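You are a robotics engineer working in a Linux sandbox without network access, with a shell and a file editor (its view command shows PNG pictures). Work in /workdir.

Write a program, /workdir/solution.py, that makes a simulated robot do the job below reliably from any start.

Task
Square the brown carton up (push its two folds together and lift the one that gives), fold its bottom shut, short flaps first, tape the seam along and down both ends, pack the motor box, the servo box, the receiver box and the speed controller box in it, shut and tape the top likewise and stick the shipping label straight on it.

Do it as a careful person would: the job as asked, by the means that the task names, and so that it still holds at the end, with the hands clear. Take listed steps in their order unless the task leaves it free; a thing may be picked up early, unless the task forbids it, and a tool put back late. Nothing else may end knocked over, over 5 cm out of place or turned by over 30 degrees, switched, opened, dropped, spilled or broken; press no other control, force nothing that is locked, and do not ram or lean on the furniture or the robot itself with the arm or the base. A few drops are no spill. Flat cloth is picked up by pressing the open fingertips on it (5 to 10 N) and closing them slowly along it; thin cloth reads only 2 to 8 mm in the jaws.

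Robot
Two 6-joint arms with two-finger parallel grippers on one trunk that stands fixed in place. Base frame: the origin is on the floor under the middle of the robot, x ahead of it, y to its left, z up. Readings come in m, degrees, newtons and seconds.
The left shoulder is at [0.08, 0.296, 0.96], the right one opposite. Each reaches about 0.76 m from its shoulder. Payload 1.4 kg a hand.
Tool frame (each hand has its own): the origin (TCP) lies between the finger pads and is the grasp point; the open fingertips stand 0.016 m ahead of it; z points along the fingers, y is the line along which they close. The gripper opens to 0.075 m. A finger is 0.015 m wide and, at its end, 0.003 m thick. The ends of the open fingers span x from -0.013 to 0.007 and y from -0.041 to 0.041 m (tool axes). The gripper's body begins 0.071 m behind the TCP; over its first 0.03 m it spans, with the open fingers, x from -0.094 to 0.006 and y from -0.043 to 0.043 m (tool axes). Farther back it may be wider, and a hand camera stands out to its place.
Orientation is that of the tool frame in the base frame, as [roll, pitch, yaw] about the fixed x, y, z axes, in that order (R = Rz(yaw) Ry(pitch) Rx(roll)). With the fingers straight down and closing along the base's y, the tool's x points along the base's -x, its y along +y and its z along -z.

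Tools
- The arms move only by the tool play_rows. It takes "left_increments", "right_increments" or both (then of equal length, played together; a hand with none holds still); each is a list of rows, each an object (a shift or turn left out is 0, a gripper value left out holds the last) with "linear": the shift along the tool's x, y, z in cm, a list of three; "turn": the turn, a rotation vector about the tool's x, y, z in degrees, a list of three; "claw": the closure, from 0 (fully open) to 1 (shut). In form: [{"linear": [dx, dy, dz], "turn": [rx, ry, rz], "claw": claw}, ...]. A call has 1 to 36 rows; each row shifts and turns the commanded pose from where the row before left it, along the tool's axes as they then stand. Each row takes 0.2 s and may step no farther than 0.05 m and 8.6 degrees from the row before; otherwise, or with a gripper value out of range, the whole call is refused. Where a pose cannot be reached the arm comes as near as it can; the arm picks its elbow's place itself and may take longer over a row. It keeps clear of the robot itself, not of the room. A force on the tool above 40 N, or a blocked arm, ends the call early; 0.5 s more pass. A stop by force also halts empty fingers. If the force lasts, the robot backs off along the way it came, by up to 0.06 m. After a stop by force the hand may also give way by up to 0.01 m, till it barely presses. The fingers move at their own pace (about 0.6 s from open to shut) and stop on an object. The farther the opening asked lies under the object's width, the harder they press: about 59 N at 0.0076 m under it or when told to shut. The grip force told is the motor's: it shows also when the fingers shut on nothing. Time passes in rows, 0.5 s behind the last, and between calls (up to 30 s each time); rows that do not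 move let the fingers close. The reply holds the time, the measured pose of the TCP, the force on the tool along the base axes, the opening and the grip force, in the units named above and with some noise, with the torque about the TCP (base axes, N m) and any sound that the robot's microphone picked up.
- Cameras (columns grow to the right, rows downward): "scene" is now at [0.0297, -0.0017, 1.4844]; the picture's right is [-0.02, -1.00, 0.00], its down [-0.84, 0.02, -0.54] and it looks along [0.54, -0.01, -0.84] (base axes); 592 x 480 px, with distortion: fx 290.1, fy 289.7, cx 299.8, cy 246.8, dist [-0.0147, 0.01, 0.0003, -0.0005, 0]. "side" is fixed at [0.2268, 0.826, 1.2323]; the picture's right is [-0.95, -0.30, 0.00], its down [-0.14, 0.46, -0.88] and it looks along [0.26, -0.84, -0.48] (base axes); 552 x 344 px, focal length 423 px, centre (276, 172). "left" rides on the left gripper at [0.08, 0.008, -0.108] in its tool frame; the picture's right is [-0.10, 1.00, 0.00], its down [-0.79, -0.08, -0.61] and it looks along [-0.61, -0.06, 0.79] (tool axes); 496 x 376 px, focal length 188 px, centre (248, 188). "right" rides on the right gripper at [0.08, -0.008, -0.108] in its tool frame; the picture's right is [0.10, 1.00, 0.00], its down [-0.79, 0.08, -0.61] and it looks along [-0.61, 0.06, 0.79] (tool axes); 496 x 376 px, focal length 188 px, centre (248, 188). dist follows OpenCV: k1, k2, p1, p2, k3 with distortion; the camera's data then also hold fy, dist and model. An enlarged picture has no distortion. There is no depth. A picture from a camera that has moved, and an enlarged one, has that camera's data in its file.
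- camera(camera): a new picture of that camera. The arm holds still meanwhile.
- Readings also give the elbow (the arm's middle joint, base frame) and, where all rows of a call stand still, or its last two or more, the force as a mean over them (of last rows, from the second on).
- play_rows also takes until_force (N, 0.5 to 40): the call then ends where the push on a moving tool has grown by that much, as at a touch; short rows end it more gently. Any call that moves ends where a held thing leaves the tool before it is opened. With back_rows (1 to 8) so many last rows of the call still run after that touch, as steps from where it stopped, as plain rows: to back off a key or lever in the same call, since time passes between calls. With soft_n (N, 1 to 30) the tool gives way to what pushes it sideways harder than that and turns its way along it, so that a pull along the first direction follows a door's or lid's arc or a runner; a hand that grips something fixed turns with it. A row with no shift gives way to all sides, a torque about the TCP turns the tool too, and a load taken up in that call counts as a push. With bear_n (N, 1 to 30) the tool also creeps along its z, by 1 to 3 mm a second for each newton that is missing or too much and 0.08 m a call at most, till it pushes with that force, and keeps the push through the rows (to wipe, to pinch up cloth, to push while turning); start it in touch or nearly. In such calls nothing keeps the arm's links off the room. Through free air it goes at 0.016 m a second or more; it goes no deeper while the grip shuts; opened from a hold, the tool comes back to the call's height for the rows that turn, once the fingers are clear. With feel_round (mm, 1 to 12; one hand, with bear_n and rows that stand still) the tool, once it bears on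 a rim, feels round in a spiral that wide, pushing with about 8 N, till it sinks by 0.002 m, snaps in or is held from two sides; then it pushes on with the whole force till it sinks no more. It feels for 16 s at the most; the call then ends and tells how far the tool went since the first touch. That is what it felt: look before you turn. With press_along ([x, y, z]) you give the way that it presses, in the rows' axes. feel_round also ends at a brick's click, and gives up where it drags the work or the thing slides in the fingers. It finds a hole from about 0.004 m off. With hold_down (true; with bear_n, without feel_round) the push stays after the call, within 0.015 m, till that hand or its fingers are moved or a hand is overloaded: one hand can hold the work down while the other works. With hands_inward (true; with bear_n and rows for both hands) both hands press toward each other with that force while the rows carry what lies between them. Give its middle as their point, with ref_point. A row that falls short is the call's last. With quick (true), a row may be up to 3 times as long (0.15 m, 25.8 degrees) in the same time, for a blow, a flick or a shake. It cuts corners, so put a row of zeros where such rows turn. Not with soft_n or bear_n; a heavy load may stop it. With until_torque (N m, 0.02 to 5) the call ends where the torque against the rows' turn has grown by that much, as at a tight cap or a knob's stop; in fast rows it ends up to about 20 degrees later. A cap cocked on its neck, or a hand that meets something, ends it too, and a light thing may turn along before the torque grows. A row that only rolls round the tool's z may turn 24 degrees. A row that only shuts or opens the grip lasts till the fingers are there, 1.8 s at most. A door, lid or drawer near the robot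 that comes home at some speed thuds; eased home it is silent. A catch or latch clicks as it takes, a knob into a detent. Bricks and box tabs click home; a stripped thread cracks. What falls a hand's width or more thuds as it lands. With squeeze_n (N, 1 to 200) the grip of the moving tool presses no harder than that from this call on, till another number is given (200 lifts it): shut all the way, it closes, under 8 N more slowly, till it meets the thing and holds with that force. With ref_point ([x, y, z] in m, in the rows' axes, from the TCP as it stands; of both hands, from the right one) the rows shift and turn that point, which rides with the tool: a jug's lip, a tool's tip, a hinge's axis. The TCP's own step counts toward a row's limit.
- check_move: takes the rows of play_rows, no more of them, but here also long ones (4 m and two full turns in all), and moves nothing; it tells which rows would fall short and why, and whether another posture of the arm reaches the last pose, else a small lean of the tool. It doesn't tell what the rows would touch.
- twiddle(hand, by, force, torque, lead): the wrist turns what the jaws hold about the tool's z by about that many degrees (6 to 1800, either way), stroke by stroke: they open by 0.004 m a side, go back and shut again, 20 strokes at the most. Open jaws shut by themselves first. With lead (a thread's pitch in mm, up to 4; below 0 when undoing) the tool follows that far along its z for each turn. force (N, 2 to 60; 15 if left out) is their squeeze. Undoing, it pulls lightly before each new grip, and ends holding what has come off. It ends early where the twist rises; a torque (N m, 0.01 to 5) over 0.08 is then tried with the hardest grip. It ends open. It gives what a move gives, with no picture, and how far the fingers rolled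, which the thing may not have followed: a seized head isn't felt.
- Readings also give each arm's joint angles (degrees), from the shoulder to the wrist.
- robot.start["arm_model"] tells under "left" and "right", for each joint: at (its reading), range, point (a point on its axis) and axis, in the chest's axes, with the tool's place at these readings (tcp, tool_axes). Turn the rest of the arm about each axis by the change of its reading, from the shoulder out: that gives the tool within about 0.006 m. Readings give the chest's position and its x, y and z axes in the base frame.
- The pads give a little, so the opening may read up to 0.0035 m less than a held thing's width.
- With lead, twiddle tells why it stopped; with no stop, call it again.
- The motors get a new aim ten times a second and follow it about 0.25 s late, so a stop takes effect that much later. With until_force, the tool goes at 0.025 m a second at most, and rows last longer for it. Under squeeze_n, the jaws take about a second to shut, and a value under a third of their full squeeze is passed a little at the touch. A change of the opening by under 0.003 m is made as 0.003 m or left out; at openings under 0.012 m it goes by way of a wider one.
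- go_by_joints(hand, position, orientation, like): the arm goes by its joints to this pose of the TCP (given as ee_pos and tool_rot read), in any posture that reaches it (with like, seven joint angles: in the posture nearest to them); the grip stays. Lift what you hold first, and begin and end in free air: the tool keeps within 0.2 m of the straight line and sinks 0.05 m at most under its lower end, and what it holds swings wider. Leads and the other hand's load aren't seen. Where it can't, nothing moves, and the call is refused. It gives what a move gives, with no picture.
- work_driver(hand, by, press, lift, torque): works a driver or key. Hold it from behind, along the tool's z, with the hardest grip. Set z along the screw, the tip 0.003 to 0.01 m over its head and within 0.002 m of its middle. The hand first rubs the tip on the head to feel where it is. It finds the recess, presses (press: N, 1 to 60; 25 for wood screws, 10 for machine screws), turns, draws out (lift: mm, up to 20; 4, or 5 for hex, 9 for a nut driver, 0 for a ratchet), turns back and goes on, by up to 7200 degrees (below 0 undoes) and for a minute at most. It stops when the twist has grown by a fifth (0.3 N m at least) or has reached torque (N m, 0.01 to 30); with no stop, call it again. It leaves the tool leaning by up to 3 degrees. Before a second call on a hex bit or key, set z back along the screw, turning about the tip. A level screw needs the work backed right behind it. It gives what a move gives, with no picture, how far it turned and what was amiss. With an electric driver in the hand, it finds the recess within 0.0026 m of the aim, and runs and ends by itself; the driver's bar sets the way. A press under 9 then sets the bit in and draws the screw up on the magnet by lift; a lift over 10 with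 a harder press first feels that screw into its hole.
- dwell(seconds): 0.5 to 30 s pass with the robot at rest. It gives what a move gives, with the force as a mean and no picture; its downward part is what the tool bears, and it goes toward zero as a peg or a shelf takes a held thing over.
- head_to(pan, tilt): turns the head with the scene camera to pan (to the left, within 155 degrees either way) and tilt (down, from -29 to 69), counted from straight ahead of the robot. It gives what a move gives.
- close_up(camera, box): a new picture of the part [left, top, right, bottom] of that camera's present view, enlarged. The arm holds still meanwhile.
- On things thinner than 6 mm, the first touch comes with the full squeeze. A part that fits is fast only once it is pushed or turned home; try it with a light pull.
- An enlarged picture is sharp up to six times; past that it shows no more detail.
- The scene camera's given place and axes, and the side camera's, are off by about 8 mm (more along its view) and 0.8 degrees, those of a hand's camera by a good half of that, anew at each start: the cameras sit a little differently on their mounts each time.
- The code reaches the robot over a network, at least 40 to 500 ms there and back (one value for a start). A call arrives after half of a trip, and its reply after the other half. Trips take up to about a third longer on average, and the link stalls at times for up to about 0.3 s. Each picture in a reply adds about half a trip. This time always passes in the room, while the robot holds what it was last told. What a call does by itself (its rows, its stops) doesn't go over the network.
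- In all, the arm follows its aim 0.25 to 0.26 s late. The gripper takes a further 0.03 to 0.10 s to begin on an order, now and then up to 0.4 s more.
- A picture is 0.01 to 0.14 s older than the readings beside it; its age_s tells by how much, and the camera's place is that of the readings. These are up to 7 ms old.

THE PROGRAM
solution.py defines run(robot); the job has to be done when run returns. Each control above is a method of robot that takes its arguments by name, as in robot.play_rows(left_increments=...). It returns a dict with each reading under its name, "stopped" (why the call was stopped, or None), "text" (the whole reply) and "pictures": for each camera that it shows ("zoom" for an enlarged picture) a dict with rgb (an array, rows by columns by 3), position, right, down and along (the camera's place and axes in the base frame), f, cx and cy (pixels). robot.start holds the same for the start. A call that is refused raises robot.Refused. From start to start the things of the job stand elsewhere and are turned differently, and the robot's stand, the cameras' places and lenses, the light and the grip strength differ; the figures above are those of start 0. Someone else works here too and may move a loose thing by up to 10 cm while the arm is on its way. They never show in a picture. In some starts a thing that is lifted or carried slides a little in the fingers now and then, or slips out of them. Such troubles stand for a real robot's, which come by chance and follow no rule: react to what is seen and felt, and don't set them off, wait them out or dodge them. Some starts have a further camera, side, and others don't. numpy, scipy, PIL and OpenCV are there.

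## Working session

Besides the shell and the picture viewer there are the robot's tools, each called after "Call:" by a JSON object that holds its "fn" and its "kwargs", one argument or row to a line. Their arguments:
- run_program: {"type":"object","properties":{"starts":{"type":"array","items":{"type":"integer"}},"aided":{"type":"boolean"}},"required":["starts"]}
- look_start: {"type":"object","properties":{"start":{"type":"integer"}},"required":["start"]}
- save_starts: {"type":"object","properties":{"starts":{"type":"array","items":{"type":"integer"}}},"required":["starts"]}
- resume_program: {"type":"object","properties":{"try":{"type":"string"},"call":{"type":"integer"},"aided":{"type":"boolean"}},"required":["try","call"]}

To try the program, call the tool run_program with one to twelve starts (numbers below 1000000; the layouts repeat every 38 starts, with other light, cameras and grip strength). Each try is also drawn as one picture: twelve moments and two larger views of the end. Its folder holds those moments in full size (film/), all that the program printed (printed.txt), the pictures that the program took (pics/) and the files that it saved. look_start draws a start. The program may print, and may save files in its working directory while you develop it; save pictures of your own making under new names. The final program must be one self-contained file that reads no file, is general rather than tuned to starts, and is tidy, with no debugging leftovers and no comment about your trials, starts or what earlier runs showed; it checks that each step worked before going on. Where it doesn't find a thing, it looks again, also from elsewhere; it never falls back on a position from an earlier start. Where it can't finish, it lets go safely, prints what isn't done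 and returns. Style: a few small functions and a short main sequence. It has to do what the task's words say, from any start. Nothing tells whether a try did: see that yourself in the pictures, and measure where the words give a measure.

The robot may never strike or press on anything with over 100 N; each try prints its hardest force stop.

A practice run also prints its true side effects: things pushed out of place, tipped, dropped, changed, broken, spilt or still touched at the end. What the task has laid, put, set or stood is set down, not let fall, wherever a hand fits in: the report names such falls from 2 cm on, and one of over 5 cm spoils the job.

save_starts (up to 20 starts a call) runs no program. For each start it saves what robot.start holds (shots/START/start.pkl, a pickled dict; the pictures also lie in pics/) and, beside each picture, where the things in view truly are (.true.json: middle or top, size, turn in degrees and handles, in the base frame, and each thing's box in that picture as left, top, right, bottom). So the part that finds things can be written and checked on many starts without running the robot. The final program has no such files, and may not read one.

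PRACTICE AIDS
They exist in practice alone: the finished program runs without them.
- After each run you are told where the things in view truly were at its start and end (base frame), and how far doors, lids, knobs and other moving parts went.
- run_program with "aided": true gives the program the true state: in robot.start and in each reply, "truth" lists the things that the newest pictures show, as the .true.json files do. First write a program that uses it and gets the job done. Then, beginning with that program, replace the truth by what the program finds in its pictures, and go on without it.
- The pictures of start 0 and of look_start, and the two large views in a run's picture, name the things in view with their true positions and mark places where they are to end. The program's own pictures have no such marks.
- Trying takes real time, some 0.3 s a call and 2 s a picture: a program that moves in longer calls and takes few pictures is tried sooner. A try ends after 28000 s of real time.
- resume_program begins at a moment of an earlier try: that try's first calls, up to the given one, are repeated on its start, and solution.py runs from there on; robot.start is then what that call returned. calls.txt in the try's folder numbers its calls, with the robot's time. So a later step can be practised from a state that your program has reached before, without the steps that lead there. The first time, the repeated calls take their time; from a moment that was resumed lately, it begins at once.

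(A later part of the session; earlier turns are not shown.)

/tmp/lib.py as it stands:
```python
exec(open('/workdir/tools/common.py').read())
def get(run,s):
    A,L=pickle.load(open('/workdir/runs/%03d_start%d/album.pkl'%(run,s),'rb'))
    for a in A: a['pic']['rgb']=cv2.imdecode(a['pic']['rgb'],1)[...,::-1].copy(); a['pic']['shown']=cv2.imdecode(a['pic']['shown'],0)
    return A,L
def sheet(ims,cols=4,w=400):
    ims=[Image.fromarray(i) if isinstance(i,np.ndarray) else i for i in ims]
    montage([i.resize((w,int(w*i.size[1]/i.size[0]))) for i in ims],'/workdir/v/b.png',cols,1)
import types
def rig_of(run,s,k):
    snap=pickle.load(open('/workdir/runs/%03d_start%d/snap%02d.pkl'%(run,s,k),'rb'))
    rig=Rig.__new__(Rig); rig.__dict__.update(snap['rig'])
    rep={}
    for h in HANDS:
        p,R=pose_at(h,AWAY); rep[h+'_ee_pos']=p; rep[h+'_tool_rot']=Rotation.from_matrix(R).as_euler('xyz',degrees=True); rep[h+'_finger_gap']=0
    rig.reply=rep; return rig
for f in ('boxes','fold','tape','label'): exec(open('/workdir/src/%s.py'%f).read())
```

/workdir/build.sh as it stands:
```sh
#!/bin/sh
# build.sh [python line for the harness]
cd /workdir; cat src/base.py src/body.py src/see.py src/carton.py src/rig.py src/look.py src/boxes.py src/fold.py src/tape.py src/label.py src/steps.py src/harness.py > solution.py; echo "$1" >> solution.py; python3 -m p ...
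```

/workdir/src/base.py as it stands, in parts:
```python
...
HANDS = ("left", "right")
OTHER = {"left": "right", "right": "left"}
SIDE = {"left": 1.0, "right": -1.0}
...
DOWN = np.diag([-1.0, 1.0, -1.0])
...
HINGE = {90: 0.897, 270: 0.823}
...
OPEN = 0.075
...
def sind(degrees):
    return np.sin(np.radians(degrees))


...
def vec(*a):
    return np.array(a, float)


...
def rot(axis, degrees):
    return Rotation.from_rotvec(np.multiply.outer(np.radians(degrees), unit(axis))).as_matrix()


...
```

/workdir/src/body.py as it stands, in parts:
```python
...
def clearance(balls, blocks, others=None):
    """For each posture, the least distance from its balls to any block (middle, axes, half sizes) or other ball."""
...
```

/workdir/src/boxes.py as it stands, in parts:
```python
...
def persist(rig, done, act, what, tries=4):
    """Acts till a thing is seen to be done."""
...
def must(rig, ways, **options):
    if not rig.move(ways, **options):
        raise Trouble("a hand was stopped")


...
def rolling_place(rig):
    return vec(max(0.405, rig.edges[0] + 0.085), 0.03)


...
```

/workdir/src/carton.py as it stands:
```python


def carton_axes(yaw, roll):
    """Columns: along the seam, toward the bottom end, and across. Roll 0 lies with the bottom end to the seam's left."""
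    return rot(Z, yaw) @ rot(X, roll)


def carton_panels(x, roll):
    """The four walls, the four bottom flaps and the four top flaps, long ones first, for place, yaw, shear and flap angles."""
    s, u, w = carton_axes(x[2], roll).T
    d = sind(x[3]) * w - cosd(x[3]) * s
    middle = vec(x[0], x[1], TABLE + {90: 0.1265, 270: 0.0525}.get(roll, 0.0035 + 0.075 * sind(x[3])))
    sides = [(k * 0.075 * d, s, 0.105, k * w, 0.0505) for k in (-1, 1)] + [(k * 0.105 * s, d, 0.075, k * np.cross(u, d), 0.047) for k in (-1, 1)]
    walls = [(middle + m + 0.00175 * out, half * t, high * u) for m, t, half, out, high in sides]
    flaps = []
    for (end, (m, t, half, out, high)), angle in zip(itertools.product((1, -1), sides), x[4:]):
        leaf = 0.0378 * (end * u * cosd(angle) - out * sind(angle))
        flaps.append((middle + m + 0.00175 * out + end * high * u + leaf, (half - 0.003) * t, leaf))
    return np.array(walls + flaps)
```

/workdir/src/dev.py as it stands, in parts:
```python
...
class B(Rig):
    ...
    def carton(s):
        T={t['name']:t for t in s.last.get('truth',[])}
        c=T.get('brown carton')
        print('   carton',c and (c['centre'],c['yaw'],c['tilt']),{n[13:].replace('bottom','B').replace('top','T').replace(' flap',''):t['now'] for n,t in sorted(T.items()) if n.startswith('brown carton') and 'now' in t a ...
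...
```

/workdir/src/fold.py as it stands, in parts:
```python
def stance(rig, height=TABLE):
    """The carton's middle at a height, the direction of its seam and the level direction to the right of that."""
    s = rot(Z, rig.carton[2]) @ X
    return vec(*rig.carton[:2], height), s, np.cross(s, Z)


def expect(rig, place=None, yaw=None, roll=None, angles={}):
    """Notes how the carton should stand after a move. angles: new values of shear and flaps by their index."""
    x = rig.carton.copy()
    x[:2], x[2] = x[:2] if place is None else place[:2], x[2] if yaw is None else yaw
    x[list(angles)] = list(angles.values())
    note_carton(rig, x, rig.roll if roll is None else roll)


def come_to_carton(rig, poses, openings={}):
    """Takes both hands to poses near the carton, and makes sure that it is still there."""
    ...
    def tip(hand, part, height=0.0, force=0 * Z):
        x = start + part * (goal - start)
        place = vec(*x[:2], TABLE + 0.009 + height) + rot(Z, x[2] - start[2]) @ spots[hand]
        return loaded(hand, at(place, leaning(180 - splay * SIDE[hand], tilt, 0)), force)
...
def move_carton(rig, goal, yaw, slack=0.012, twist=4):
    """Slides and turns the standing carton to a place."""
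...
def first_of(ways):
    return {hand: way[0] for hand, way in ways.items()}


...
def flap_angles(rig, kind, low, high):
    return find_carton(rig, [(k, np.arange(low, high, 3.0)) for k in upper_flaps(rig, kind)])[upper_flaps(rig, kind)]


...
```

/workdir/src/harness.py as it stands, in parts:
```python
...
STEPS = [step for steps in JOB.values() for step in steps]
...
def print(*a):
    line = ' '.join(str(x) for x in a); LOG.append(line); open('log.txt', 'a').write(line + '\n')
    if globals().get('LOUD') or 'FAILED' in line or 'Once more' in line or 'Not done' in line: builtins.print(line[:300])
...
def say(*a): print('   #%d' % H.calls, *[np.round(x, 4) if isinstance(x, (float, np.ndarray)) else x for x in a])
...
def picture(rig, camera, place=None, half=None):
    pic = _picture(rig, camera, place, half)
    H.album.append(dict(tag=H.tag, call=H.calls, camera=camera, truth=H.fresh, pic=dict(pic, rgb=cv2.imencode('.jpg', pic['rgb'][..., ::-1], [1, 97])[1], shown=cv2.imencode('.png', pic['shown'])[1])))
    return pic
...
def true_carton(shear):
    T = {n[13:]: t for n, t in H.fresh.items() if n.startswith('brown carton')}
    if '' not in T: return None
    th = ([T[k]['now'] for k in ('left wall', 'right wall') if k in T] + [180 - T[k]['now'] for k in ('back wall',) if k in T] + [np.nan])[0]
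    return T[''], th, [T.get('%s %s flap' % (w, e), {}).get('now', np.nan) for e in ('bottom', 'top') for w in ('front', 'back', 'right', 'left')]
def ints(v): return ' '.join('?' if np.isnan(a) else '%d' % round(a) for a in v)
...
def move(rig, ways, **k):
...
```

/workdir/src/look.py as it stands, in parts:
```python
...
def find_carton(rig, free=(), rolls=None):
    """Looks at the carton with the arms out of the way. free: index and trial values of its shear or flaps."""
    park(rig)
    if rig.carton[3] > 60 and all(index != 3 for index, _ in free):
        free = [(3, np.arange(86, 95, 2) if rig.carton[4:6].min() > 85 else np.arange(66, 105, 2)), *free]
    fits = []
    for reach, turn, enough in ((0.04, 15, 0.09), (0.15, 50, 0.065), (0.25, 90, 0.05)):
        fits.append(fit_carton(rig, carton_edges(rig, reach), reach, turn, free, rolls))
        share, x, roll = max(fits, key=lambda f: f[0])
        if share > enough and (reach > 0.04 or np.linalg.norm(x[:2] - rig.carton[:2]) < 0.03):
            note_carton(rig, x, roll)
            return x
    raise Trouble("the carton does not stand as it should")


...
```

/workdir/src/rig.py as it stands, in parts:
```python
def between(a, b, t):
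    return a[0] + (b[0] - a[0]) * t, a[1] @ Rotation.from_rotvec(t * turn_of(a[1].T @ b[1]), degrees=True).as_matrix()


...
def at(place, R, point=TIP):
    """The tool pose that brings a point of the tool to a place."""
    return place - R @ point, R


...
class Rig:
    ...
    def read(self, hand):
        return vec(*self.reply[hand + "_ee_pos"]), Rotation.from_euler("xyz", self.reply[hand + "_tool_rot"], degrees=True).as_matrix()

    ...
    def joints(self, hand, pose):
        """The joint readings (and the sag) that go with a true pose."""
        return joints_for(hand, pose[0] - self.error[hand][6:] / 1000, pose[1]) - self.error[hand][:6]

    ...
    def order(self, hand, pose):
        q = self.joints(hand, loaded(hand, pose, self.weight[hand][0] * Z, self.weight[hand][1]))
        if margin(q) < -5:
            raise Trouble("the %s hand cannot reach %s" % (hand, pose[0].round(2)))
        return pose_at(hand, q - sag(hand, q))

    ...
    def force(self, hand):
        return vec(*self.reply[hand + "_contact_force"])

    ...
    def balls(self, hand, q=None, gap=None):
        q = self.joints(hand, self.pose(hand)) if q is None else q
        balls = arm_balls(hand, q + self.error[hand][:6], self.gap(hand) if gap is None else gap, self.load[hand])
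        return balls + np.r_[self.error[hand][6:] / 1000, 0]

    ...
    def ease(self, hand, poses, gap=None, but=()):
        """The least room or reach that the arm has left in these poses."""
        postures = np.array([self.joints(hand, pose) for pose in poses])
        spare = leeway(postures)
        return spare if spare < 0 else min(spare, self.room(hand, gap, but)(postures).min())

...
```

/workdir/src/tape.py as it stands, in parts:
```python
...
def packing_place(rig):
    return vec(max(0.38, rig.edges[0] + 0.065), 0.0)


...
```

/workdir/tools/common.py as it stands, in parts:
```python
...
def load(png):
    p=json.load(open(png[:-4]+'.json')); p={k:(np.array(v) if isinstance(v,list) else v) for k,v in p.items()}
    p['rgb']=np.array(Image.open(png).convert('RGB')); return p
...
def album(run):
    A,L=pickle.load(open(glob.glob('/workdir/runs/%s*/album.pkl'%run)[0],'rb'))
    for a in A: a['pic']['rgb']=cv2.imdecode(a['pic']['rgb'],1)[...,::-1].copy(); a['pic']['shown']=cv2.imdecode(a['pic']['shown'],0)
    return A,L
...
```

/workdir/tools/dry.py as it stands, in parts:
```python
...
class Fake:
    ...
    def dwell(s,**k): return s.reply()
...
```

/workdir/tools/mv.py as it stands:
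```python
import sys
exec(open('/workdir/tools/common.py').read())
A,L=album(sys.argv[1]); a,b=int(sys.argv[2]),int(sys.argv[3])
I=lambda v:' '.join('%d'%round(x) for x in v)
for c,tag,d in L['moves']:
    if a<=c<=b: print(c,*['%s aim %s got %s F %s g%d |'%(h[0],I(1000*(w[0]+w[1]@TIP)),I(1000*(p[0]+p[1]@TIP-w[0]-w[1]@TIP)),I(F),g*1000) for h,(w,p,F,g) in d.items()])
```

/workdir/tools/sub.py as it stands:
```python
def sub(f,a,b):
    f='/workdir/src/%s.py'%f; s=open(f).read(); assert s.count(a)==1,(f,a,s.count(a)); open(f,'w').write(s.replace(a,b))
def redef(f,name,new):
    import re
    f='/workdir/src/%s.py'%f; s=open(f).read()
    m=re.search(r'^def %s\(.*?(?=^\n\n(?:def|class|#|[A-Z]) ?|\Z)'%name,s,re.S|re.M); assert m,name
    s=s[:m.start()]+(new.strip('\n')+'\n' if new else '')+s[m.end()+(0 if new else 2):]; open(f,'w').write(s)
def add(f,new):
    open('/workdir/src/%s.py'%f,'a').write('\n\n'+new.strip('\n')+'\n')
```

```bash
cd /workdir; head -30 runs/113_start13/log.txt | cut -c1-200; cat > /tmp/a.py <<'E'
exec(open('/tmp/lib.py').read())
A,L=get(113,13)
sheet([a['pic']['rgb'] for a in A[:8]],4,400); print([a['call'] for a in A[:8]])
E
python3 /tmp/a.py; python3 tools/mv.py 113_start13 190 225
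```

```text
   #192 carton r90 403 27 98 80 | 15 0 s0.10 err -1 -2 1 0 ?
   #193 carton r90 403 27 98 80 |  s0.10 err -1 -2 1 0 ?
   #202 carton r90 441 64 88 84 |  s-0.02 err 37 85 1 -54 ?
   #203 carton r90 393 27 142 66 |  s0.07 err -2 0 1 0 ?
   #213 carton r90 382 -2 158 80 |  s-0.01 err -3 -23 1 -13 ?
   #214 carton r90 387 20 171 66 |  s0.07 err 0 0 1 0 ?
Once more, since the right hand cannot reach [ 0.53 -0.01  0.9 ].
   #215 carton r90 387 20 170 66 |  s0.07 err 0 0 1 -1 ?
   #216 carton r90 387 20 171 66 |  s0.07 err 1 0 1 0 ?
Once more, since the right hand cannot reach [ 0.53 -0.01  0.9 ].
   #217 carton r90 387 20 171 66 |  s0.06 err 0 0 1 0 ?
   #218 carton r90 387 20 171 66 |  s0.07 err 0 0 1 0 ?
Once more, since the right hand cannot reach [ 0.53 -0.01  0.9 ].
   #219 carton r90 387 20 171 66 |  s0.06 err 0 0 1 0 ?
   #220 carton r90 387 20 171 66 |  s0.07 err 0 0 1 0 ?
Once more, since the carton does not come to its place.
   #221 carton r90 387 20 170 66 |  s0.06 err 0 0 1 -1 ?
   #222 carton r90 387 20 171 66 |  s0.07 err 0 0 1 0 ?
Once more, since the right hand cannot reach [ 0.53 -0.01  0.9 ].
   #223 carton r90 387 20 170 66 |  s0.06 err 0 0 1 -1 ?
   #224 carton r90 387 20 171 66 |  s0.07 err 0 0 1 0 ?
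Once more, since the right hand cannot reach [ 0.53 -0.01  0.9 ].
   #225 carton r90 387 20 171 66 |  s0.06 err 0 0 1 0 ?
   #226 carton r90 387 20 171 66 |  s0.07 err 0 0 1 0 ?
Once more, since the right hand cannot reach [ 0.53 -0.01  0.9 ].
   #227 carton r90 387 20 171 66 |  s0.07 err 1 0 1 0 ?
   #228 carton r90 387 20 171 66 |  s0.06 err 0 0 1 0 ?
Once more, since the right hand cannot reach [ 0.53 -0.01  0.9 ].
   #229 carton r90 387 20 171 66 |  s0.06 err 0 0 1 0 ?
   #230 carton r90 387 20 171 66 |  s0.07 err 0 0 1 0 ?
[192, 193, 196, 202, 203, 206, 213, 214]
194 r aim 423 -116 872 got 0 2 -1 F -6 1 0 g74 |
195 l aim 382 171 872 got -2 0 2 F -2 -1 -1 g74 |
197 l aim 404 120 888 got -3 0 -1 F -5 -1 1 g74 | r aim 402 -60 889 got 4 0 -3 F 1 0 -1 g74 |
199 l aim 405 175 872 got -1 -2 0 F -4 -1 0 g74 | r aim 405 -115 872 got 2 2 0 F -3 2 -2 g74 |
200 l aim 82 546 1004 got -1 -1 0 F 1 3 3 g74 |
201 r aim 82 -546 1004 got 2 3 -1 F -1 0 -2 g74 |
204 r aim 507 -62 889 got 1 3 1 F -1 0 2 g0 |
205 l aim 278 115 889 got 0 0 1 F 5 1 0 g0 |
207 l aim 330 89 884 got -7 0 -1 F -3 1 -1 g0 | r aim 451 -30 883 got 6 0 -2 F 6 1 0 g0 |
208 l aim 339 101 884 got -2 -1 0 F -3 0 1 g0 | r aim 446 -40 883 got 2 1 -1 F 5 1 0 g0 |
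209 l aim 284 111 882 got 0 -1 0 F 2 -1 -1 g0 | r aim 502 -57 882 got 3 2 1 F -13 -2 -2 g0 |
210 l aim 82 546 1004 got -3 1 2 F 0 -2 -2 g0 |
212 r aim 82 -546 1004 got 2 1 2 F -1 0 2 g0 |
```

View /workdir/v/b.png

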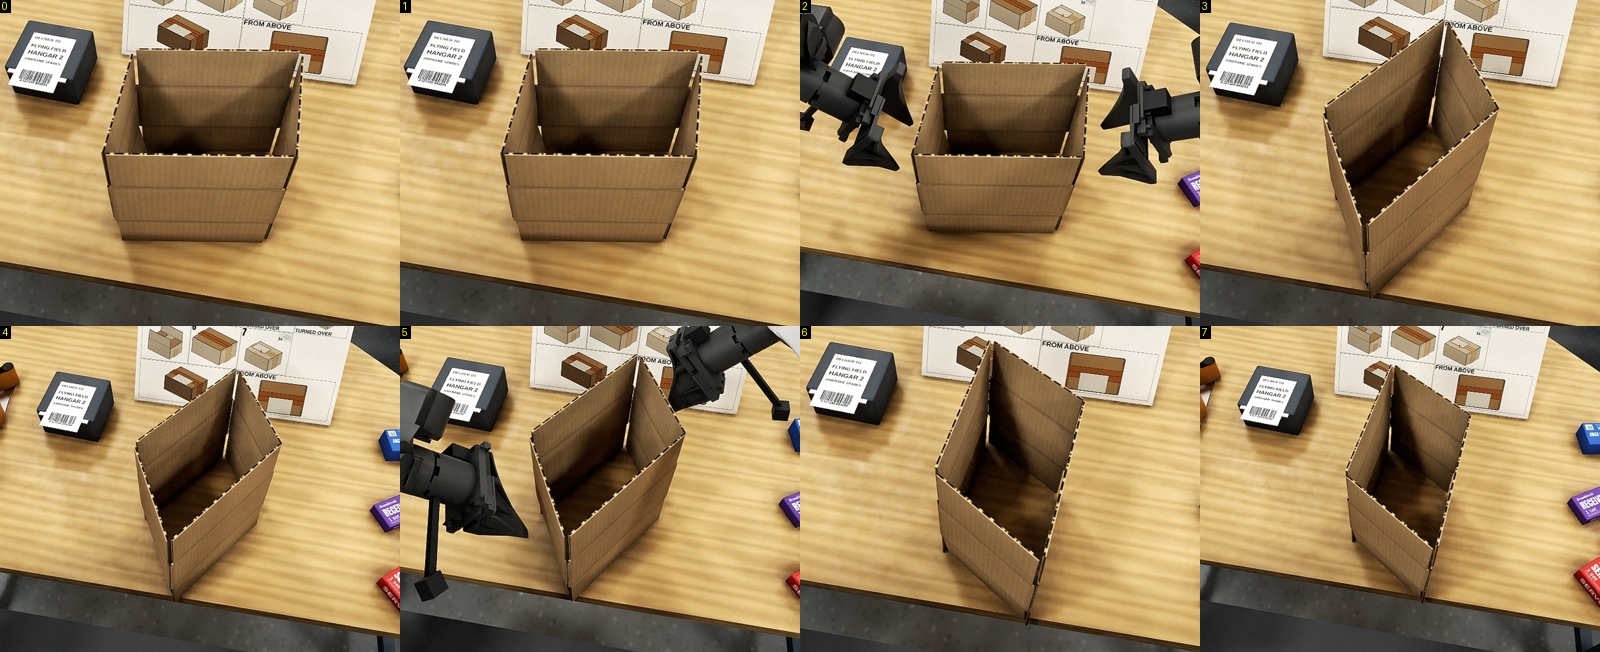

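```bash
cd /workdir; grep -n "== [345]" runs/110_start14/log.txt runs/110_start13/log.txt; sed -n '/== 4/,/== 5/p' runs/110_start14/log.txt | cut -c1-160 | head -20; python3 tools/mv.py 110_start14 246 256; echo; python3 tools/mv.py 110_start13 178 190; for r in 109_start1 109_start3 109_start5 110_start0 110_start2 110_start6 110_start7 110_start13; do echo $r; sed -n '/== 3/,/== 5/p' runs/$r/log.txt | grep carton | tail -3| cut -c1-100; done
```

```text
runs/110_start14/log.txt:20:== 3 lay_straight done: call 226, clock 406, cpu 4
runs/110_start14/log.txt:24:== 4 square_up done: call 247, clock 477, cpu 7
runs/110_start14/log.txt:33:== 5 stand_up done: call 283, clock 656, cpu 49
runs/110_start13/log.txt:7:== 3 lay_straight done: call 158, clock 360, cpu 3
runs/110_start13/log.txt:11:== 4 square_up done: call 179, clock 440, cpu 6
runs/110_start13/log.txt:16:== 5 stand_up done: call 191, clock 481, cpu 35
== 4 square_up done: call 247, clock 477, cpu 7
   #248 carton r0 393 106 90 86 |  s0.12 err -2 1 0 0 ?
   #257 carton r0 388 150 93 72 |  s0.07 err -4 -35 0 0 ? flaps ? ? ? 0 ? ? ? ?
   #258 carton r0 389 156 93 66 |  s0.06 err -2 -21 0 0 ? flaps ? ? ? 0 ? ? ? ?
   #259 carton r0 392 168 93 56 |  s0.14 err 0 2 0 0 ? flaps ? ? ? 0 ? ? ? ?
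   #265 carton r0 391 181 92 56 |  s0.14 err -1 2 0 -1 ? flaps ? ? ? 0 ? ? ? ?
   #272 carton r0 362 185 74 92 |  s0.11 err 2 2 0 0 ? flaps ? 0 ? 1 ? ? ? ?
   #282 carton r90 401 30 93 92 |  s0.10 err 0 1 1 -1 ?
   #283 carton r90 400 30 93 92 |  s0.10 err -1 1 1 -1 ?
== 5 stand_up done: call 283, clock 656, cpu 49
246 r aim 82 -546 1004 got 3 -1 2 F 0 -2 2 g0 |
249 r aim 356 -39 830 got 3 -1 0 F -5 -2 1 g0 |
250 l aim 355 251 831 got -3 4 1 F 0 1 2 g0 |
252 l aim 348 200 831 got 1 15 -13 F -5 6 1 g0 | r aim 359 17 835 got 4 -18 -16 F -4 -13 2 g0 |
253 l aim 347 194 871 got -1 4 -4 F 0 1 -2 g0 | r aim 356 11 875 got 3 -4 -4 F 1 0 -6 g0 |
254 l aim 355 244 824 got -1 -1 0 F 0 0 -2 g0 | r aim 356 -32 824 got 2 -1 1 F 6 3 -3 g0 |
255 l aim 82 546 1004 got 1 0 0 F 0 2 1 g0 |
256 r aim 82 -546 1004 got 2 -2 2 F 0 -2 0 g0 |

178 r aim 82 -546 1004 got 2 1 2 F -1 -6 3 g0 |
181 r aim 347 -12 830 got 5 -1 2 F 0 -1 2 g0 |
182 l aim 378 275 830 got 2 -2 2 F 1 1 2 g0 |
184 l aim 364 223 832 got 5 17 -15 F 1 9 0 g0 | r aim 359 45 839 got 0 -20 -22 F -1 -11 0 g0 |
185 l aim 361 216 872 got 4 17 -17 F 0 11 -2 g0 | r aim 356 36 878 got 3 -19 -22 F 0 -10 -2 g0 |
186 l aim 420 168 892 got -1 -2 -1 F -2 -2 0 g0 | r aim 420 -108 892 got 2 2 -2 F -3 1 -1 g0 |
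187 l aim 82 546 1004 got -2 0 2 F 1 4 2 g0 |
188 r aim 82 -546 1004 got 4 1 -1 F 0 -2 1 g0 |
109_start1
   #230 carton r0 422 91 95 92 |  s0.15 err 0 2 0 0 ?
   #239 carton r90 429 24 93 92 |  s0.11 err 0 0 1 0 ?
   #240 carton r90 429 24 93 92 |  s0.11 err 1 1 1 0 ?
109_start3
   #202 carton r0 384 112 88 94 |  s0.09 err 2 -1 0 -1 ?
   #211 carton r90 400 27 94 90 |  s0.11 err 2 -1 1 1 ?
   #212 carton r90 399 27 94 90 |  s0.10 err 2 -1 1 1 ?
109_start5
   #260 carton r0 358 57 90 86 |  s0.15 err -1 -3 0 0 ?
   #269 carton r90 401 28 97 82 |  s0.10 err 0 -3 1 2 ?
   #270 carton r90 401 28 97 82 |  s0.10 err 0 -4 1 2 ?
110_start0
   #247 carton r0 388 189 92 92 |  s0.11 err -1 -1 0 -1 0 flaps ? 0 ? 0 ? ? ? ?
   #257 carton r90 402 27 94 88 |  s0.14 err -2 -1 1 0 ?
   #258 carton r90 402 27 94 88 |  s0.14 err -2 -1 1 0 ?
110_start2
   #232 carton r90 399 28 93 92 |  s0.09 err 1 0 1 -1 ?
   #233 carton r90 399 27 95 90 |  s0.08 err 1 0 1 1 ?
   #234 carton r90 399 28 93 92 |  s0.09 err 1 0 1 -1 ?
110_start6
   #226 carton r0 354 20 92 92 |  s0.13
   #235 carton r90 399 27 93 92 |  s0.12 err 1 -2 1 1 ?
   #236 carton r90 399 27 93 92 |  s0.12 err 1 -2 1 1 ?
110_start7
   #204 carton r0 364 -16 95 92 |  s0.13 err -2 0 0 0 ?
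   #213 carton r90 402 25 93 94 |  s0.11 err 0 -1 1 0 ?
   #214 carton r90 402 25 93 94 |  s0.10 err 0 -2 1 0 ?
110_start13
   #189 carton r90 402 28 99 78 |  s0.09 err -1 1 1 1 ?
   #190 carton r90 403 30 99 80 |  s0.09 err -1 0 1 1 ?
   #191 carton r90 404 30 99 80 |  s0.09 err 0 -1 1 1 ?
```

```bash
cd /workdir; cat > /tmp/e.py <<'E'
exec(open('/workdir/tools/sub.py').read())
redef('fold','unshear','''
def unshear(rig):
    """Takes the standing carton by its two short flaps, and sets them square to its sides."""
    def grips(*steps):
        return {hand: [at(place + height * Z + SIDE[hand] * (0.1068 * rot(Z, yaw) - inside * rot(Z, yaw + skew)) @ X, rot(Z, yaw + skew - 90) @ DOWN)
                       for place, yaw, skew, height, inside in steps] for hand in HANDS}
    inside = np.clip(0.05 * sind(flap_angles(rig, 2, -30, 60).mean()), -0.02, 0.03)
    now = stance(rig, HINGE[90] + 0.015)[0], rig.carton[2], rig.carton[3] - 90
    goal = vec(*rolling_place(rig), now[0][2]), 90
    come_to_carton(rig, first_of(grips((*now, 0.08, inside))), {hand: OPEN for hand in HANDS})
    must(rig, grips((*now, 0, inside), (*now, 0, 0)), step=0.015)
    must(rig, grips((*now, 0, 0)), claw=1)
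    expect(rig, *goal, angles={3: 90, 6: 0, 7: 0})
    must(rig, grips((*now, 0.006, 0), (*goal, -now[2] / 3, 0.006, 0)), step=0.01, turn=3)
    rig.reply = rig.robot.dwell(seconds=5)
    must(rig, grips((*goal, 0, 0.006, 0), (*goal, 0, 0.001, 0)), step=0.005, turn=3)
    must(rig, grips((*goal, 0, 0.001, 0)), claw=0.5)
    must(rig, grips((*goal, 0, 0.08, 0)), step=0.02)
''')
redef('fold','set_square','''
def set_square(rig):
    """Sees to it that the open carton stands square and straight before the robot."""
    if rig.roll == 90:
        persist(rig, lambda: abs(find_carton(rig)[3] - 90) < 5, lambda: unshear(rig), "the carton does not stay square")
    move_carton(rig, rolling_place(rig) if rig.roll == 90 else packing_place(rig), 90, 0.03, 12)
''')
E
python3 /tmp/e.py; sed -i 's/np.arange(66, 105, 2)/np.arange(56, 111, 2)/' src/look.py;  ./build.sh "RESUME=(110,13,5); LAST=6; LOUD=1"
```

```text
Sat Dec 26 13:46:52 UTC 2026
```

Call:
{"fn": "resume_program", "kwargs": {
  "try": "110_start13",
  "call": 191,
  "aided": true
}}

```text
start 13: the program ran to its end; ended at 739 s after 34 calls; force stops 0; side effects: none; picture: runs/114_start13/film.png
truly, at the start (base frame, m): brown carton middle [0.443, 0.134, 0.722], turned -88.0 degrees; motor box middle [0.613, -0.344, 0.739], turned 100.0 degrees; brown carton inside top [0.398, 0.132, 0.798], turned -88.0 degrees; servo box middle [0.315, -0.319, 0.735], turned -142.0 degrees; receiver box middle [0.466, -0.326, 0.732], turned -60.0 degrees; speed controller box middle [0.459, -0.215, 0.734], turned 32.0 degrees; shipping label middle [0.563, 0.313, 0.795], turned -94.0 degrees; brown carton right bottom flap middle [0.365, -0.049, 0.724], turned to -0.0 degrees (shut 90.0, open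 0.0); brown carton back bottom flap middle [0.36, -0.019, 0.731], turned to 0.0 degrees (shut 90.0, open 0.0); brown carton right wall middle [0.45, -0.046, 0.724], turned to 2.0 degrees (shut 90.0, open 0.0); brown carton back wall middle [0.449, -0.016, 0.731], turned to 178.0 degrees (shut 90.0, open 0.0); brown carton right top flap middle [0.535, -0.043, 0.724], turned to -0.0 degrees (shut 90.0, open 0.0); brown carton back top flap middle [0.537, -0.012, 0.731], turned to 0.0 degrees (shut 90.0, open 0.0); brown carton front bottom flap middle [0.354, 0.131, 0.722], turned to 0.0 degrees (shut 90.0, open 0.0); brown carton left bottom flap middle [0.357, 0.161, 0.728], turned to 0.0 degrees (shut 90.0, open 0.0); red tape gun middle [0.514, 0.502, 0.749], turned 13.0 degrees
truly, at the end (base frame, m): brown carton middle [0.327, 0.031, 0.846], turned -82.0 degrees; motor box middle [0.613, -0.344, 0.739], turned 100.0 degrees; brown carton inside top [0.403, 0.042, 0.891], turned -82.0 degrees; servo box middle [0.315, -0.319, 0.735], turned -142.0 degrees; receiver box middle [0.466, -0.326, 0.732], turned -60.0 degrees; speed controller box middle [0.377, -0.372, 0.734], turned 17.0 degrees; shipping label middle [0.563, 0.313, 0.795], turned -94.0 degrees; hexacopter third motor middle [0.462, -0.769, 1.048], turned to -0.0 degrees (shut 0.0, open 360.0)
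truly, parts that move: brown carton right bottom flap turns from 90 (shut) to 0 (open) degrees: -0 at the start, -0 to -0 on the way, -0 at the end; brown carton back bottom flap turns from 90 (shut) to 0 (open) degrees: 0 at the start, 0 to 0 on the way, 0 at the end; brown carton right wall turns from 90 (shut) to 0 (open) degrees: 2 at the start, 2 to 2 on the way, 2 at the end; brown carton back wall turns from 90 (shut) to 0 (open) degrees: 178 at the start, 178 to 178 on the way, 178 at the end; brown carton right top flap turns from 90 (shut) to 0 (open) degrees: -0 at the start, -0 to -0 on the way, -0 at the end; brown carton back top flap turns from 90 (shut) to 0 (open) degrees: 0 at the start, 0 to 0 on the way, 0 at the end; brown carton front bottom flap turns from 90 (shut) to 0 (open) degrees: 0 at the start, 0 to 0 on the way, 0 at the end; brown carton left bottom flap turns from 90 (shut) to 0 (open) degrees: 0 at the start, 0 to 0 on the way, 0 at the end
on r90 403 28 98 80 |  s0.10 err -1 -1 1 0 ?
   #201 carton r90 404 28 99 80 | 3 0 s0.09 err 0 -2 1 1 ?
   #202 carton r90 402 28 98 80 | 18 0 s0.10 err -2 -1 1 0 ?
Once more, since the right hand cannot reach [ 0.42 -0.07  1.01].
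   #203 carton r90 402 28 98 80 |  s0.10 err -1 -1 1 0 ?
Once more, since the carton does not stay square.
   #204 carton r90 403 28 99 78 | 0 0 s0.08 err -1 1 1 1 ?
   #205 carton r90 402 28 98 80 | 30 0 s0.10 err -2 -1 1 0 ?
   #206 carton r90 402 28 98 80 |  s0.10 err -1 -1 1 0 ?
   #207 carton r90 403 28 98 80 | 3 0 s0.10 err -1 -1 1 0 ?
Once more, since the right hand cannot reach [ 0.42 -0.08  1.01].
   #208 carton r90 403 28 98 80 |  s0.09 err -1 -1 1 0 ?
   #209 carton r90 402 28 98 80 | 3 0 s0.09 err -1 -1 1 0 ?
Once more, since the right hand cannot reach [ 0.42 -0.08  1.01].
   #210 carton r90 403 28 98 80 |  s0.10 err -1 -1 1 0 ?
   #211 carton r90 403 28 98 80 | 3 0 s0.09 err -1 -1 1 0 ?
Once more, since the right hand cannot reach [ 0.42 -0.08  1.01].
   #212 carton r90 403 28 98 80 |  s0.10 err -1 -1 1 0 ?
   #213 carton r90 404 29 99 80 | 0 0 s0.09 err 0 -1 1 1 ?
Once more, since the right hand cannot reach [ 0.42 -0.08  1.01].
   #214 carton r90 404 29 99 80 |  s0.09 err 0 -1 1 1 ?
Once more, since the carton does not stay square.
   #215 carton r90 403 27 98 80 | 12 0 s0.10 err -1 -1 1 0 ?
   #216 carton r90 403 27 98 80 |  s0.09 err -1 -1 1 0 ?
   #217 carton r90 403 27 98 80 | 3 0 s0.09 err -1 -1 1 0 ?
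Once more, since the right hand cannot reach [ 0.42 -0.08  1.01].
   #218 carton r90 403 27 98 80 |  s0.10 err -1 -1 1 0 ?
   #219 carton r90 404 28 99 80 | 3 0 s0.09 err 0 -2 1 1 ?
Once more, since the right hand cannot reach [ 0.42 -0.08  1.01].
   #220 carton r90 402 28 98 80 |  s0.09 err -1 -2 1 0 ?
   #221 carton r90 403 28 98 80 | 3 0 s0.10 err -1 -1 1 0 ?
Once more, since the right hand cannot reach [ 0.42 -0.08  1.01].
   #222 carton r90 403 28 98 80 |  s0.09 err -1 -1 1 0 ?
   #223 carton r90 402 28 98 80 | 3 0 s0.09 err -1 -1 1 0 ?
Once more, since the right hand cannot reach [ 0.42 -0.08  1.01].
   #224 carton r90 403 28 98 80 |  s0.10 err -1 -1 1 0 ?
Once more, since the carton does not stay square.
   #225 carton r90 404 29 99 80 | 0 0 s0.09 err 0 -1 1 1 ?
FAILED in fold_short_flaps call 225 File "solution.py", line 2018, in run | File "solution.py", line 1406, in fold_short_flaps | File "solution.py", line 950, in persist | raise Trouble(what) | <run_path>.Trouble: the short flaps do not stay down
```

```bash
cd /workdir; cat > /tmp/a.py <<'E'
exec(open('/tmp/lib.py').read())
rig=rig_of(110,13,5)
for lean in (20,30,40,50):
  for (x,y) in ((0.405,0.03),(0.44,0.03)):
    row=[]
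    for yaw,skew in ((90,0),(98,-10),(78,-14),(102,14),(110,-24),(130,-24),(70,20)):
        expect(rig,vec(x,y),yaw,angles={3:90+skew})
        e=[]
        for hand in HANDS:
            place=stance(rig,HINGE[90]+0.03)[0]
            ps=[at(place+h*Z+SIDE[hand]*0.1068*rot(Z,yaw)@X, rot(Z,yaw+skew-90)@rot(Y,-lean)@DOWN) for h in (0,0.065)]
            e.append(1000*rig.ease(hand,ps,OPEN,['carton',OTHER[hand]]))
            if hand=='left' and yaw==90: c=1000*clearance(rig.balls(hand,rig.joints(hand,ps[0]),0.004)[:,14:],rig.things['carton'])[0]
        row.append('%3d %3d'%tuple(e))
    print(lean,x,' | '.join(row),'body',round(c))
E
python3 /tmp/a.py
```

```text
20 0.405  85  62 |  92  51 |  73  41 |  61  53 |  94  34 |  70  10 |  58  79 body 40
20 0.44  61  39 |  71  28 |  48  32 |  55  29 |  84  11 |  69 -34 |  33  59 body 40
30 0.405 120  95 | 130  84 | 113  65 |  90  94 | 134  67 |  98  51 |  95 110 body 35
30 0.44  98  74 | 109  63 |  89  59 |  88  71 | 121  45 | 103  27 |  71  92 body 35
40 0.405 125 125 | 116 119 | 149  87 | 118 136 | 106 102 |  98  93 | 134 106 body 26
40 0.44 138 111 | 138 100 | 133  78 | 112 114 | 124  81 | 110  70 | 112 124 body 26
50 0.405 101 101 |  91 111 | 130  96 |  96 130 |  79 129 |  70 137 | 128  79 body 12
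50 0.44 127 127 | 115 138 | 149  99 | 122 148 | 100 119 |  84 114 | 147 100 body 12
```

```bash
cd /workdir; cat > /tmp/e.py <<'E'
exec(open('/workdir/tools/sub.py').read())
redef('fold','unshear','''
def unshear(rig):
    """Takes the standing carton by its two short flaps, and sets them square to its sides."""
    def grips(*steps):
        return {hand: [at(place + height * Z + 0.1068 * SIDE[hand] * rot(Z, yaw) @ X, rot(Z, yaw + skew - 90) @ rot(Y, -30) @ DOWN)
                       for place, yaw, skew, height in steps] for hand in HANDS}
    now = stance(rig, HINGE[90] + 0.025)[0], rig.carton[2], rig.carton[3] - 90
    goal = vec(*rolling_place(rig), now[0][2]), 90
    come_to_carton(rig, first_of(grips((*now, 0.07))), {hand: OPEN for hand in HANDS})
    must(rig, grips((*now, 0)), step=0.015)
    must(rig, grips((*now, 0)), claw=1)
    expect(rig, *goal, angles={3: 90, 6: 0, 7: 0})
    must(rig, grips((*now, 0.006), (*goal, -now[2] / 3, 0.006)), step=0.01, turn=3)
    rig.reply = rig.robot.dwell(seconds=5)
    must(rig, grips((*goal, 0, 0.006), (*goal, 0, 0.001)), step=0.005, turn=3)
    must(rig, grips((*goal, 0, 0.001)), claw=0.5)
    must(rig, grips((*goal, 0, 0.07)), step=0.02)
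''')
E
python3 /tmp/e.py;  ./build.sh "RESUME=(110,13,5); LAST=6; LOUD=1"
```

```text
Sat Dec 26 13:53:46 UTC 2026
```

Call:
{"fn": "resume_program", "kwargs": {
  "try": "110_start13",
  "call": 191,
  "aided": true
}}

```text
start 13: the program ran to its end; ended at 673 s after 30 calls; force stops 0; side effects: none; picture: runs/115_start13/film.png
truly, at the start (base frame, m): brown carton middle [0.443, 0.134, 0.722], turned -88.0 degrees; motor box middle [0.613, -0.344, 0.739], turned 100.0 degrees; brown carton inside top [0.398, 0.132, 0.798], turned -88.0 degrees; servo box middle [0.315, -0.319, 0.735], turned -142.0 degrees; receiver box middle [0.466, -0.326, 0.732], turned -60.0 degrees; speed controller box middle [0.459, -0.215, 0.734], turned 32.0 degrees; shipping label middle [0.563, 0.313, 0.795], turned -94.0 degrees; brown carton right bottom flap middle [0.365, -0.049, 0.724], turned to -0.0 degrees (shut 90.0, open 0.0); brown carton back bottom flap middle [0.36, -0.019, 0.731], turned to 0.0 degrees (shut 90.0, open 0.0); brown carton right wall middle [0.45, -0.046, 0.724], turned to 2.0 degrees (shut 90.0, open 0.0); brown carton back wall middle [0.449, -0.016, 0.731], turned to 178.0 degrees (shut 90.0, open 0.0); brown carton right top flap middle [0.535, -0.043, 0.724], turned to -0.0 degrees (shut 90.0, open 0.0); brown carton back top flap middle [0.537, -0.012, 0.731], turned to 0.0 degrees (shut 90.0, open 0.0); brown carton front bottom flap middle [0.354, 0.131, 0.722], turned to 0.0 degrees (shut 90.0, open 0.0); brown carton left bottom flap middle [0.357, 0.161, 0.728], turned to 0.0 degrees (shut 90.0, open 0.0); red tape gun middle [0.514, 0.502, 0.749], turned 13.0 degrees
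truly, at the end (base frame, m): brown carton middle [0.329, 0.031, 0.846], turned -89.0 degrees; motor box middle [0.613, -0.344, 0.739], turned 100.0 degrees; brown carton inside top [0.406, 0.032, 0.891], turned -89.0 degrees; servo box middle [0.315, -0.319, 0.735], turned -142.0 degrees; receiver box middle [0.466, -0.326, 0.732], turned -60.0 degrees; speed controller box middle [0.377, -0.372, 0.734], turned 17.0 degrees; shipping label middle [0.563, 0.313, 0.795], turned -94.0 degrees; hexacopter third motor middle [0.462, -0.769, 1.048], turned to -0.0 degrees (shut 0.0, open 360.0)
truly, parts that move: brown carton right bottom flap turns from 90 (shut) to 0 (open) degrees: -0 at the start, -0 to 143.9 on the way, 87.3 at the end; brown carton back bottom flap turns from 90 (shut) to 0 (open) degrees: 0 at the start, 0 to 0 on the way, 0 at the end; brown carton right wall turns from 90 (shut) to 0 (open) degrees: 2 at the start, 2 to 91.3 on the way, 89.3 at the end; brown carton back wall turns from 90 (shut) to 0 (open) degrees: 178 at the start, 88.7 to 178 on the way, 90.7 at the end; brown carton right top flap turns from 90 (shut) to 0 (open) degrees: -0 at the start, -0 to -0 on the way, 0 at the end; brown carton back top flap turns from 90 (shut) to 0 (open) degrees: 0 at the start, -1.2 to 0 on the way, -0.6 at the end; brown carton front bottom flap turns from 90 (shut) to 0 (open) degrees: 0 at the start, 0 to 1.3 on the way, 1.2 at the end; brown carton left bottom flap turns from 90 (shut) to 0 (open) degrees: 0 at the start, 0 to 142.9 on the way, 86.6 at the end
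   #192 carton r90 403 27 98 80 | 15 0 s0.10 err -1 -2 1 0 ?
   #193 carton r90 403 27 98 80 |  s0.09 err -1 -2 1 0 ?
   #206 carton r90 405 31 90 90 |  s0.08 err 0 0 1 -1 ?
   #207 carton r90 403 31 91 90 |  s0.07 err -2 0 1 0 ?
   #208 carton r90 406 31 90 90 |  s0.08 err 1 1 1 -1 ?
   #209 carton r90 403 29 91 88 |  s0.07 err -2 1 1 0 ?
   #221 carton r90 406 30 91 90 | 87 87 s0.15 err 1 -2 1 0 ?
== 6 fold_short_flaps done: call 221, clock 671, cpu 59
```

```bash
cd /workdir; cat > /tmp/x.py <<'E'
RESUME=(110,14,4); LOUD=1
def expt(rig):
    A, L = pickle.load(open('/workdir/runs/110_start14/album.pkl', 'rb'))
    M = {c: m for c, t, m in L['moves']}
    for h in HANDS: rig.sent[h] = rig.order(h, M[252][h][0])
    def show():
        rig.picture("scene", vec(0.39, 0.11, 0.82), 0.2); t = true_carton(90)
        say(*[x for h in HANDS for x in (h[0], ints(1000 * rig.tip(h)), 'F', ints(rig.force(h)))], t and (ints(1000 * vec(*t[0]['centre'])), t[0]['yaw'], t[1], ints(t[2])))
    show()
    for a, b, n in ((252, 253, 4), (253, 254, 3)):
        for t in np.arange(1, n + 1) / n:
            rig.move({h: [between(M[a][h][0], M[b][h][0], t)] for h in HANDS}, step=0.005); show()
STEPS[4] = expt; LAST = 5
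E
./build.sh "$(cat /tmp/x.py)"; sed -n 250,256p runs/110_start14/calls.txt | cut -c1-120
```

```text
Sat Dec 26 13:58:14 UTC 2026
250 492.6 s play_rows
251 492.8 s close_up
252 496.9 s play_rows
253 499.3 s play_rows
254 502.0 s play_rows
255 505.2 s play_rows
256 510.4 s play_rows
```

Call:
{"fn": "resume_program", "kwargs": {
  "try": "110_start14",
  "call": 252,
  "aided": true
}}

```text
start 14: the program ran to its end; ended at 509 s after 15 calls; force stops 0; side effects: none; picture: runs/116_start14/film.png
truly, at the start (base frame, m): brown carton middle [0.48, 0.169, 0.722], turned -85.0 degrees; motor box middle [0.452, -0.309, 0.739], turned 126.0 degrees; brown carton inside top [0.436, 0.165, 0.798], turned -85.0 degrees; servo box middle [0.349, -0.3, 0.735], turned -77.0 degrees; receiver box middle [0.509, -0.15, 0.732], turned 32.0 degrees; speed controller box middle [0.398, -0.151, 0.734], turned -84.0 degrees; shipping label middle [0.544, 0.407, 0.795], turned -91.0 degrees; hexacopter third motor middle [0.462, -0.669, 1.048], turned to -0.0 degrees (shut 0.0, open 360.0); red tape gun middle [0.48, 0.601, 0.749], turned 23.0 degrees; label feeder middle [0.57, 0.406, 0.757], turned -91.0 degrees; near folding arm middle [0.516, -0.692, 1.194], turned to -0.0 degrees (shut 0.0, open 74.0); brown carton left bottom flap middle [0.393, 0.192, 0.728], turned to 0.0 degrees (shut 90.0, open 0.0); brown carton front bottom flap middle [0.392, 0.162, 0.722], turned to 0.0 degrees (shut 90.0, open 0.0); brown carton left wall middle [0.478, 0.199, 0.728], turned to 2.0 degrees (shut 90.0, open 0.0)
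truly, at the end (base frame, m): brown carton middle [0.389, 0.138, 0.722], turned -88.0 degrees; motor box middle [0.367, -0.387, 0.739], turned -167.0 degrees; brown carton inside top [0.344, 0.136, 0.798], turned -88.0 degrees; servo box middle [0.303, -0.314, 0.735], turned -2.0 degrees; receiver box middle [0.448, -0.334, 0.732], turned -34.0 degrees; speed controller box middle [0.545, -0.329, 0.734], turned -63.0 degrees; shipping label middle [0.544, 0.407, 0.795], turned -91.0 degrees; brown carton left wall middle [0.385, 0.226, 0.797], turned to 75.6 degrees (shut 90.0, open 0.0); brown carton left bottom flap middle [0.3, 0.222, 0.797], turned to -0.0 degrees (shut 90.0, open 0.0); brown carton right wall middle [0.394, 0.013, 0.796], turned to 75.6 degrees (shut 90.0, open 0.0); brown carton right bottom flap middle [0.309, 0.009, 0.796], turned to 0.1 degrees (shut 90.0, open 0.0); brown carton left top flap middle [0.47, 0.23, 0.797], turned to -0.0 degrees (shut 90.0, open 0.0); brown carton right top flap middle [0.479, 0.016, 0.796], turned to -0.0 degrees (shut 90.0, open 0.0); brown carton back wall middle [0.39, 0.101, 0.871], turned to 104.5 degrees (shut 90.0, open 0.0); brown carton back bottom flap middle [0.302, 0.097, 0.871], turned to 0.0 degrees (shut 90.0, open 0.0); brown carton front bottom flap middle [0.3, 0.134, 0.722], turned to 1.0 degrees (shut 90.0, open 0.0)
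truly, parts that move: hexacopter third motor turns from 0 (shut) to 360 (open) degrees: -0 at the start, -0 to -0 on the way, -0 at the end; near folding arm turns from 0 (shut) to 74 (open) degrees: -0 at the start, -0 to -0 on the way, -0 at the end; brown carton left bottom flap turns from 90 (shut) to 0 (open) degrees: 0 at the start, 0 to 0 on the way, -0 at the end; brown carton front bottom flap turns from 90 (shut) to 0 (open) degrees: 0 at the start, 0 to 1 on the way, 1 at the end; brown carton left wall turns from 90 (shut) to 0 (open) degrees: 2 at the start, 2 to 135 on the way, 75.6 at the end; brown carton back wall turns from 90 (shut) to 0 (open) degrees: 178 at the start, 45 to 178 on the way, 104.5 at the end; brown carton front top flap turns from 90 (shut) to 0 (open) degrees: 0 at the start, 0 to 0.1 on the way, 0.1 at the end; brown carton left top flap turns from 90 (shut) to 0 (open) degrees: 0 at the start, 0 to 0 on the way, -0 at the end
   #248 l 349 215 818 F -5 5 1 r 363 -1 819 F -3 -12 1 ('395 111 723', -87.0, 86.6, '0 0 0 0 ? ? 0 0')
   #250 l 348 213 827 F 1 11 -4 r 364 -2 830 F 1 -8 -4 ('391 123 730', -87.0, 77.4, '0 0 0 0 ? ? 0 0')
   #252 l 345 205 844 F 0 5 0 r 363 2 846 F 2 -6 -2 ('391 141 740', -86.0, 60.6, '1 0 0 0 ? ? 0 0')
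   #254 l 345 201 858 F 0 3 -1 r 361 5 859 F 4 -1 -4 ('389 146 747', -86.0, 55.2, '1 0 0 0 ? ? 0 0')
   #256 l 346 199 868 F 2 3 -3 r 359 7 871 F 5 1 -4 ('387 143 752', -87.0, 55.0, '1 0 0 0 ? ? 0 0')
   #258 l 348 211 856 F 1 2 0 r 357 -4 858 F -1 0 2 ('389 139 734', -88.0, 67.7, '1 0 0 0 ? ? 0 0')
   #260 l 351 227 840 F 5 2 -3 r 358 -17 842 F -4 -2 2 ('389 138 722', -88.0, 75.6, '1 0 0 0 ? ? 0 0')
   #262 l 353 244 825 F -2 -2 1 r 358 -32 826 F 0 0 2 ('389 138 722', -88.0, 75.6, '1 0 0 0 ? ? 0 0')
== 5 expt done: call 262, clock 508, cpu 0
```

```bash
cd /workdir; cat > /tmp/a.py <<'E'
exec(open('/tmp/lib.py').read())
A,L=get(116,14)
sheet([a['pic']['rgb'] for a in A[:6]],3,520)
E
python3 /tmp/a.py
```

```text
(no output)
```

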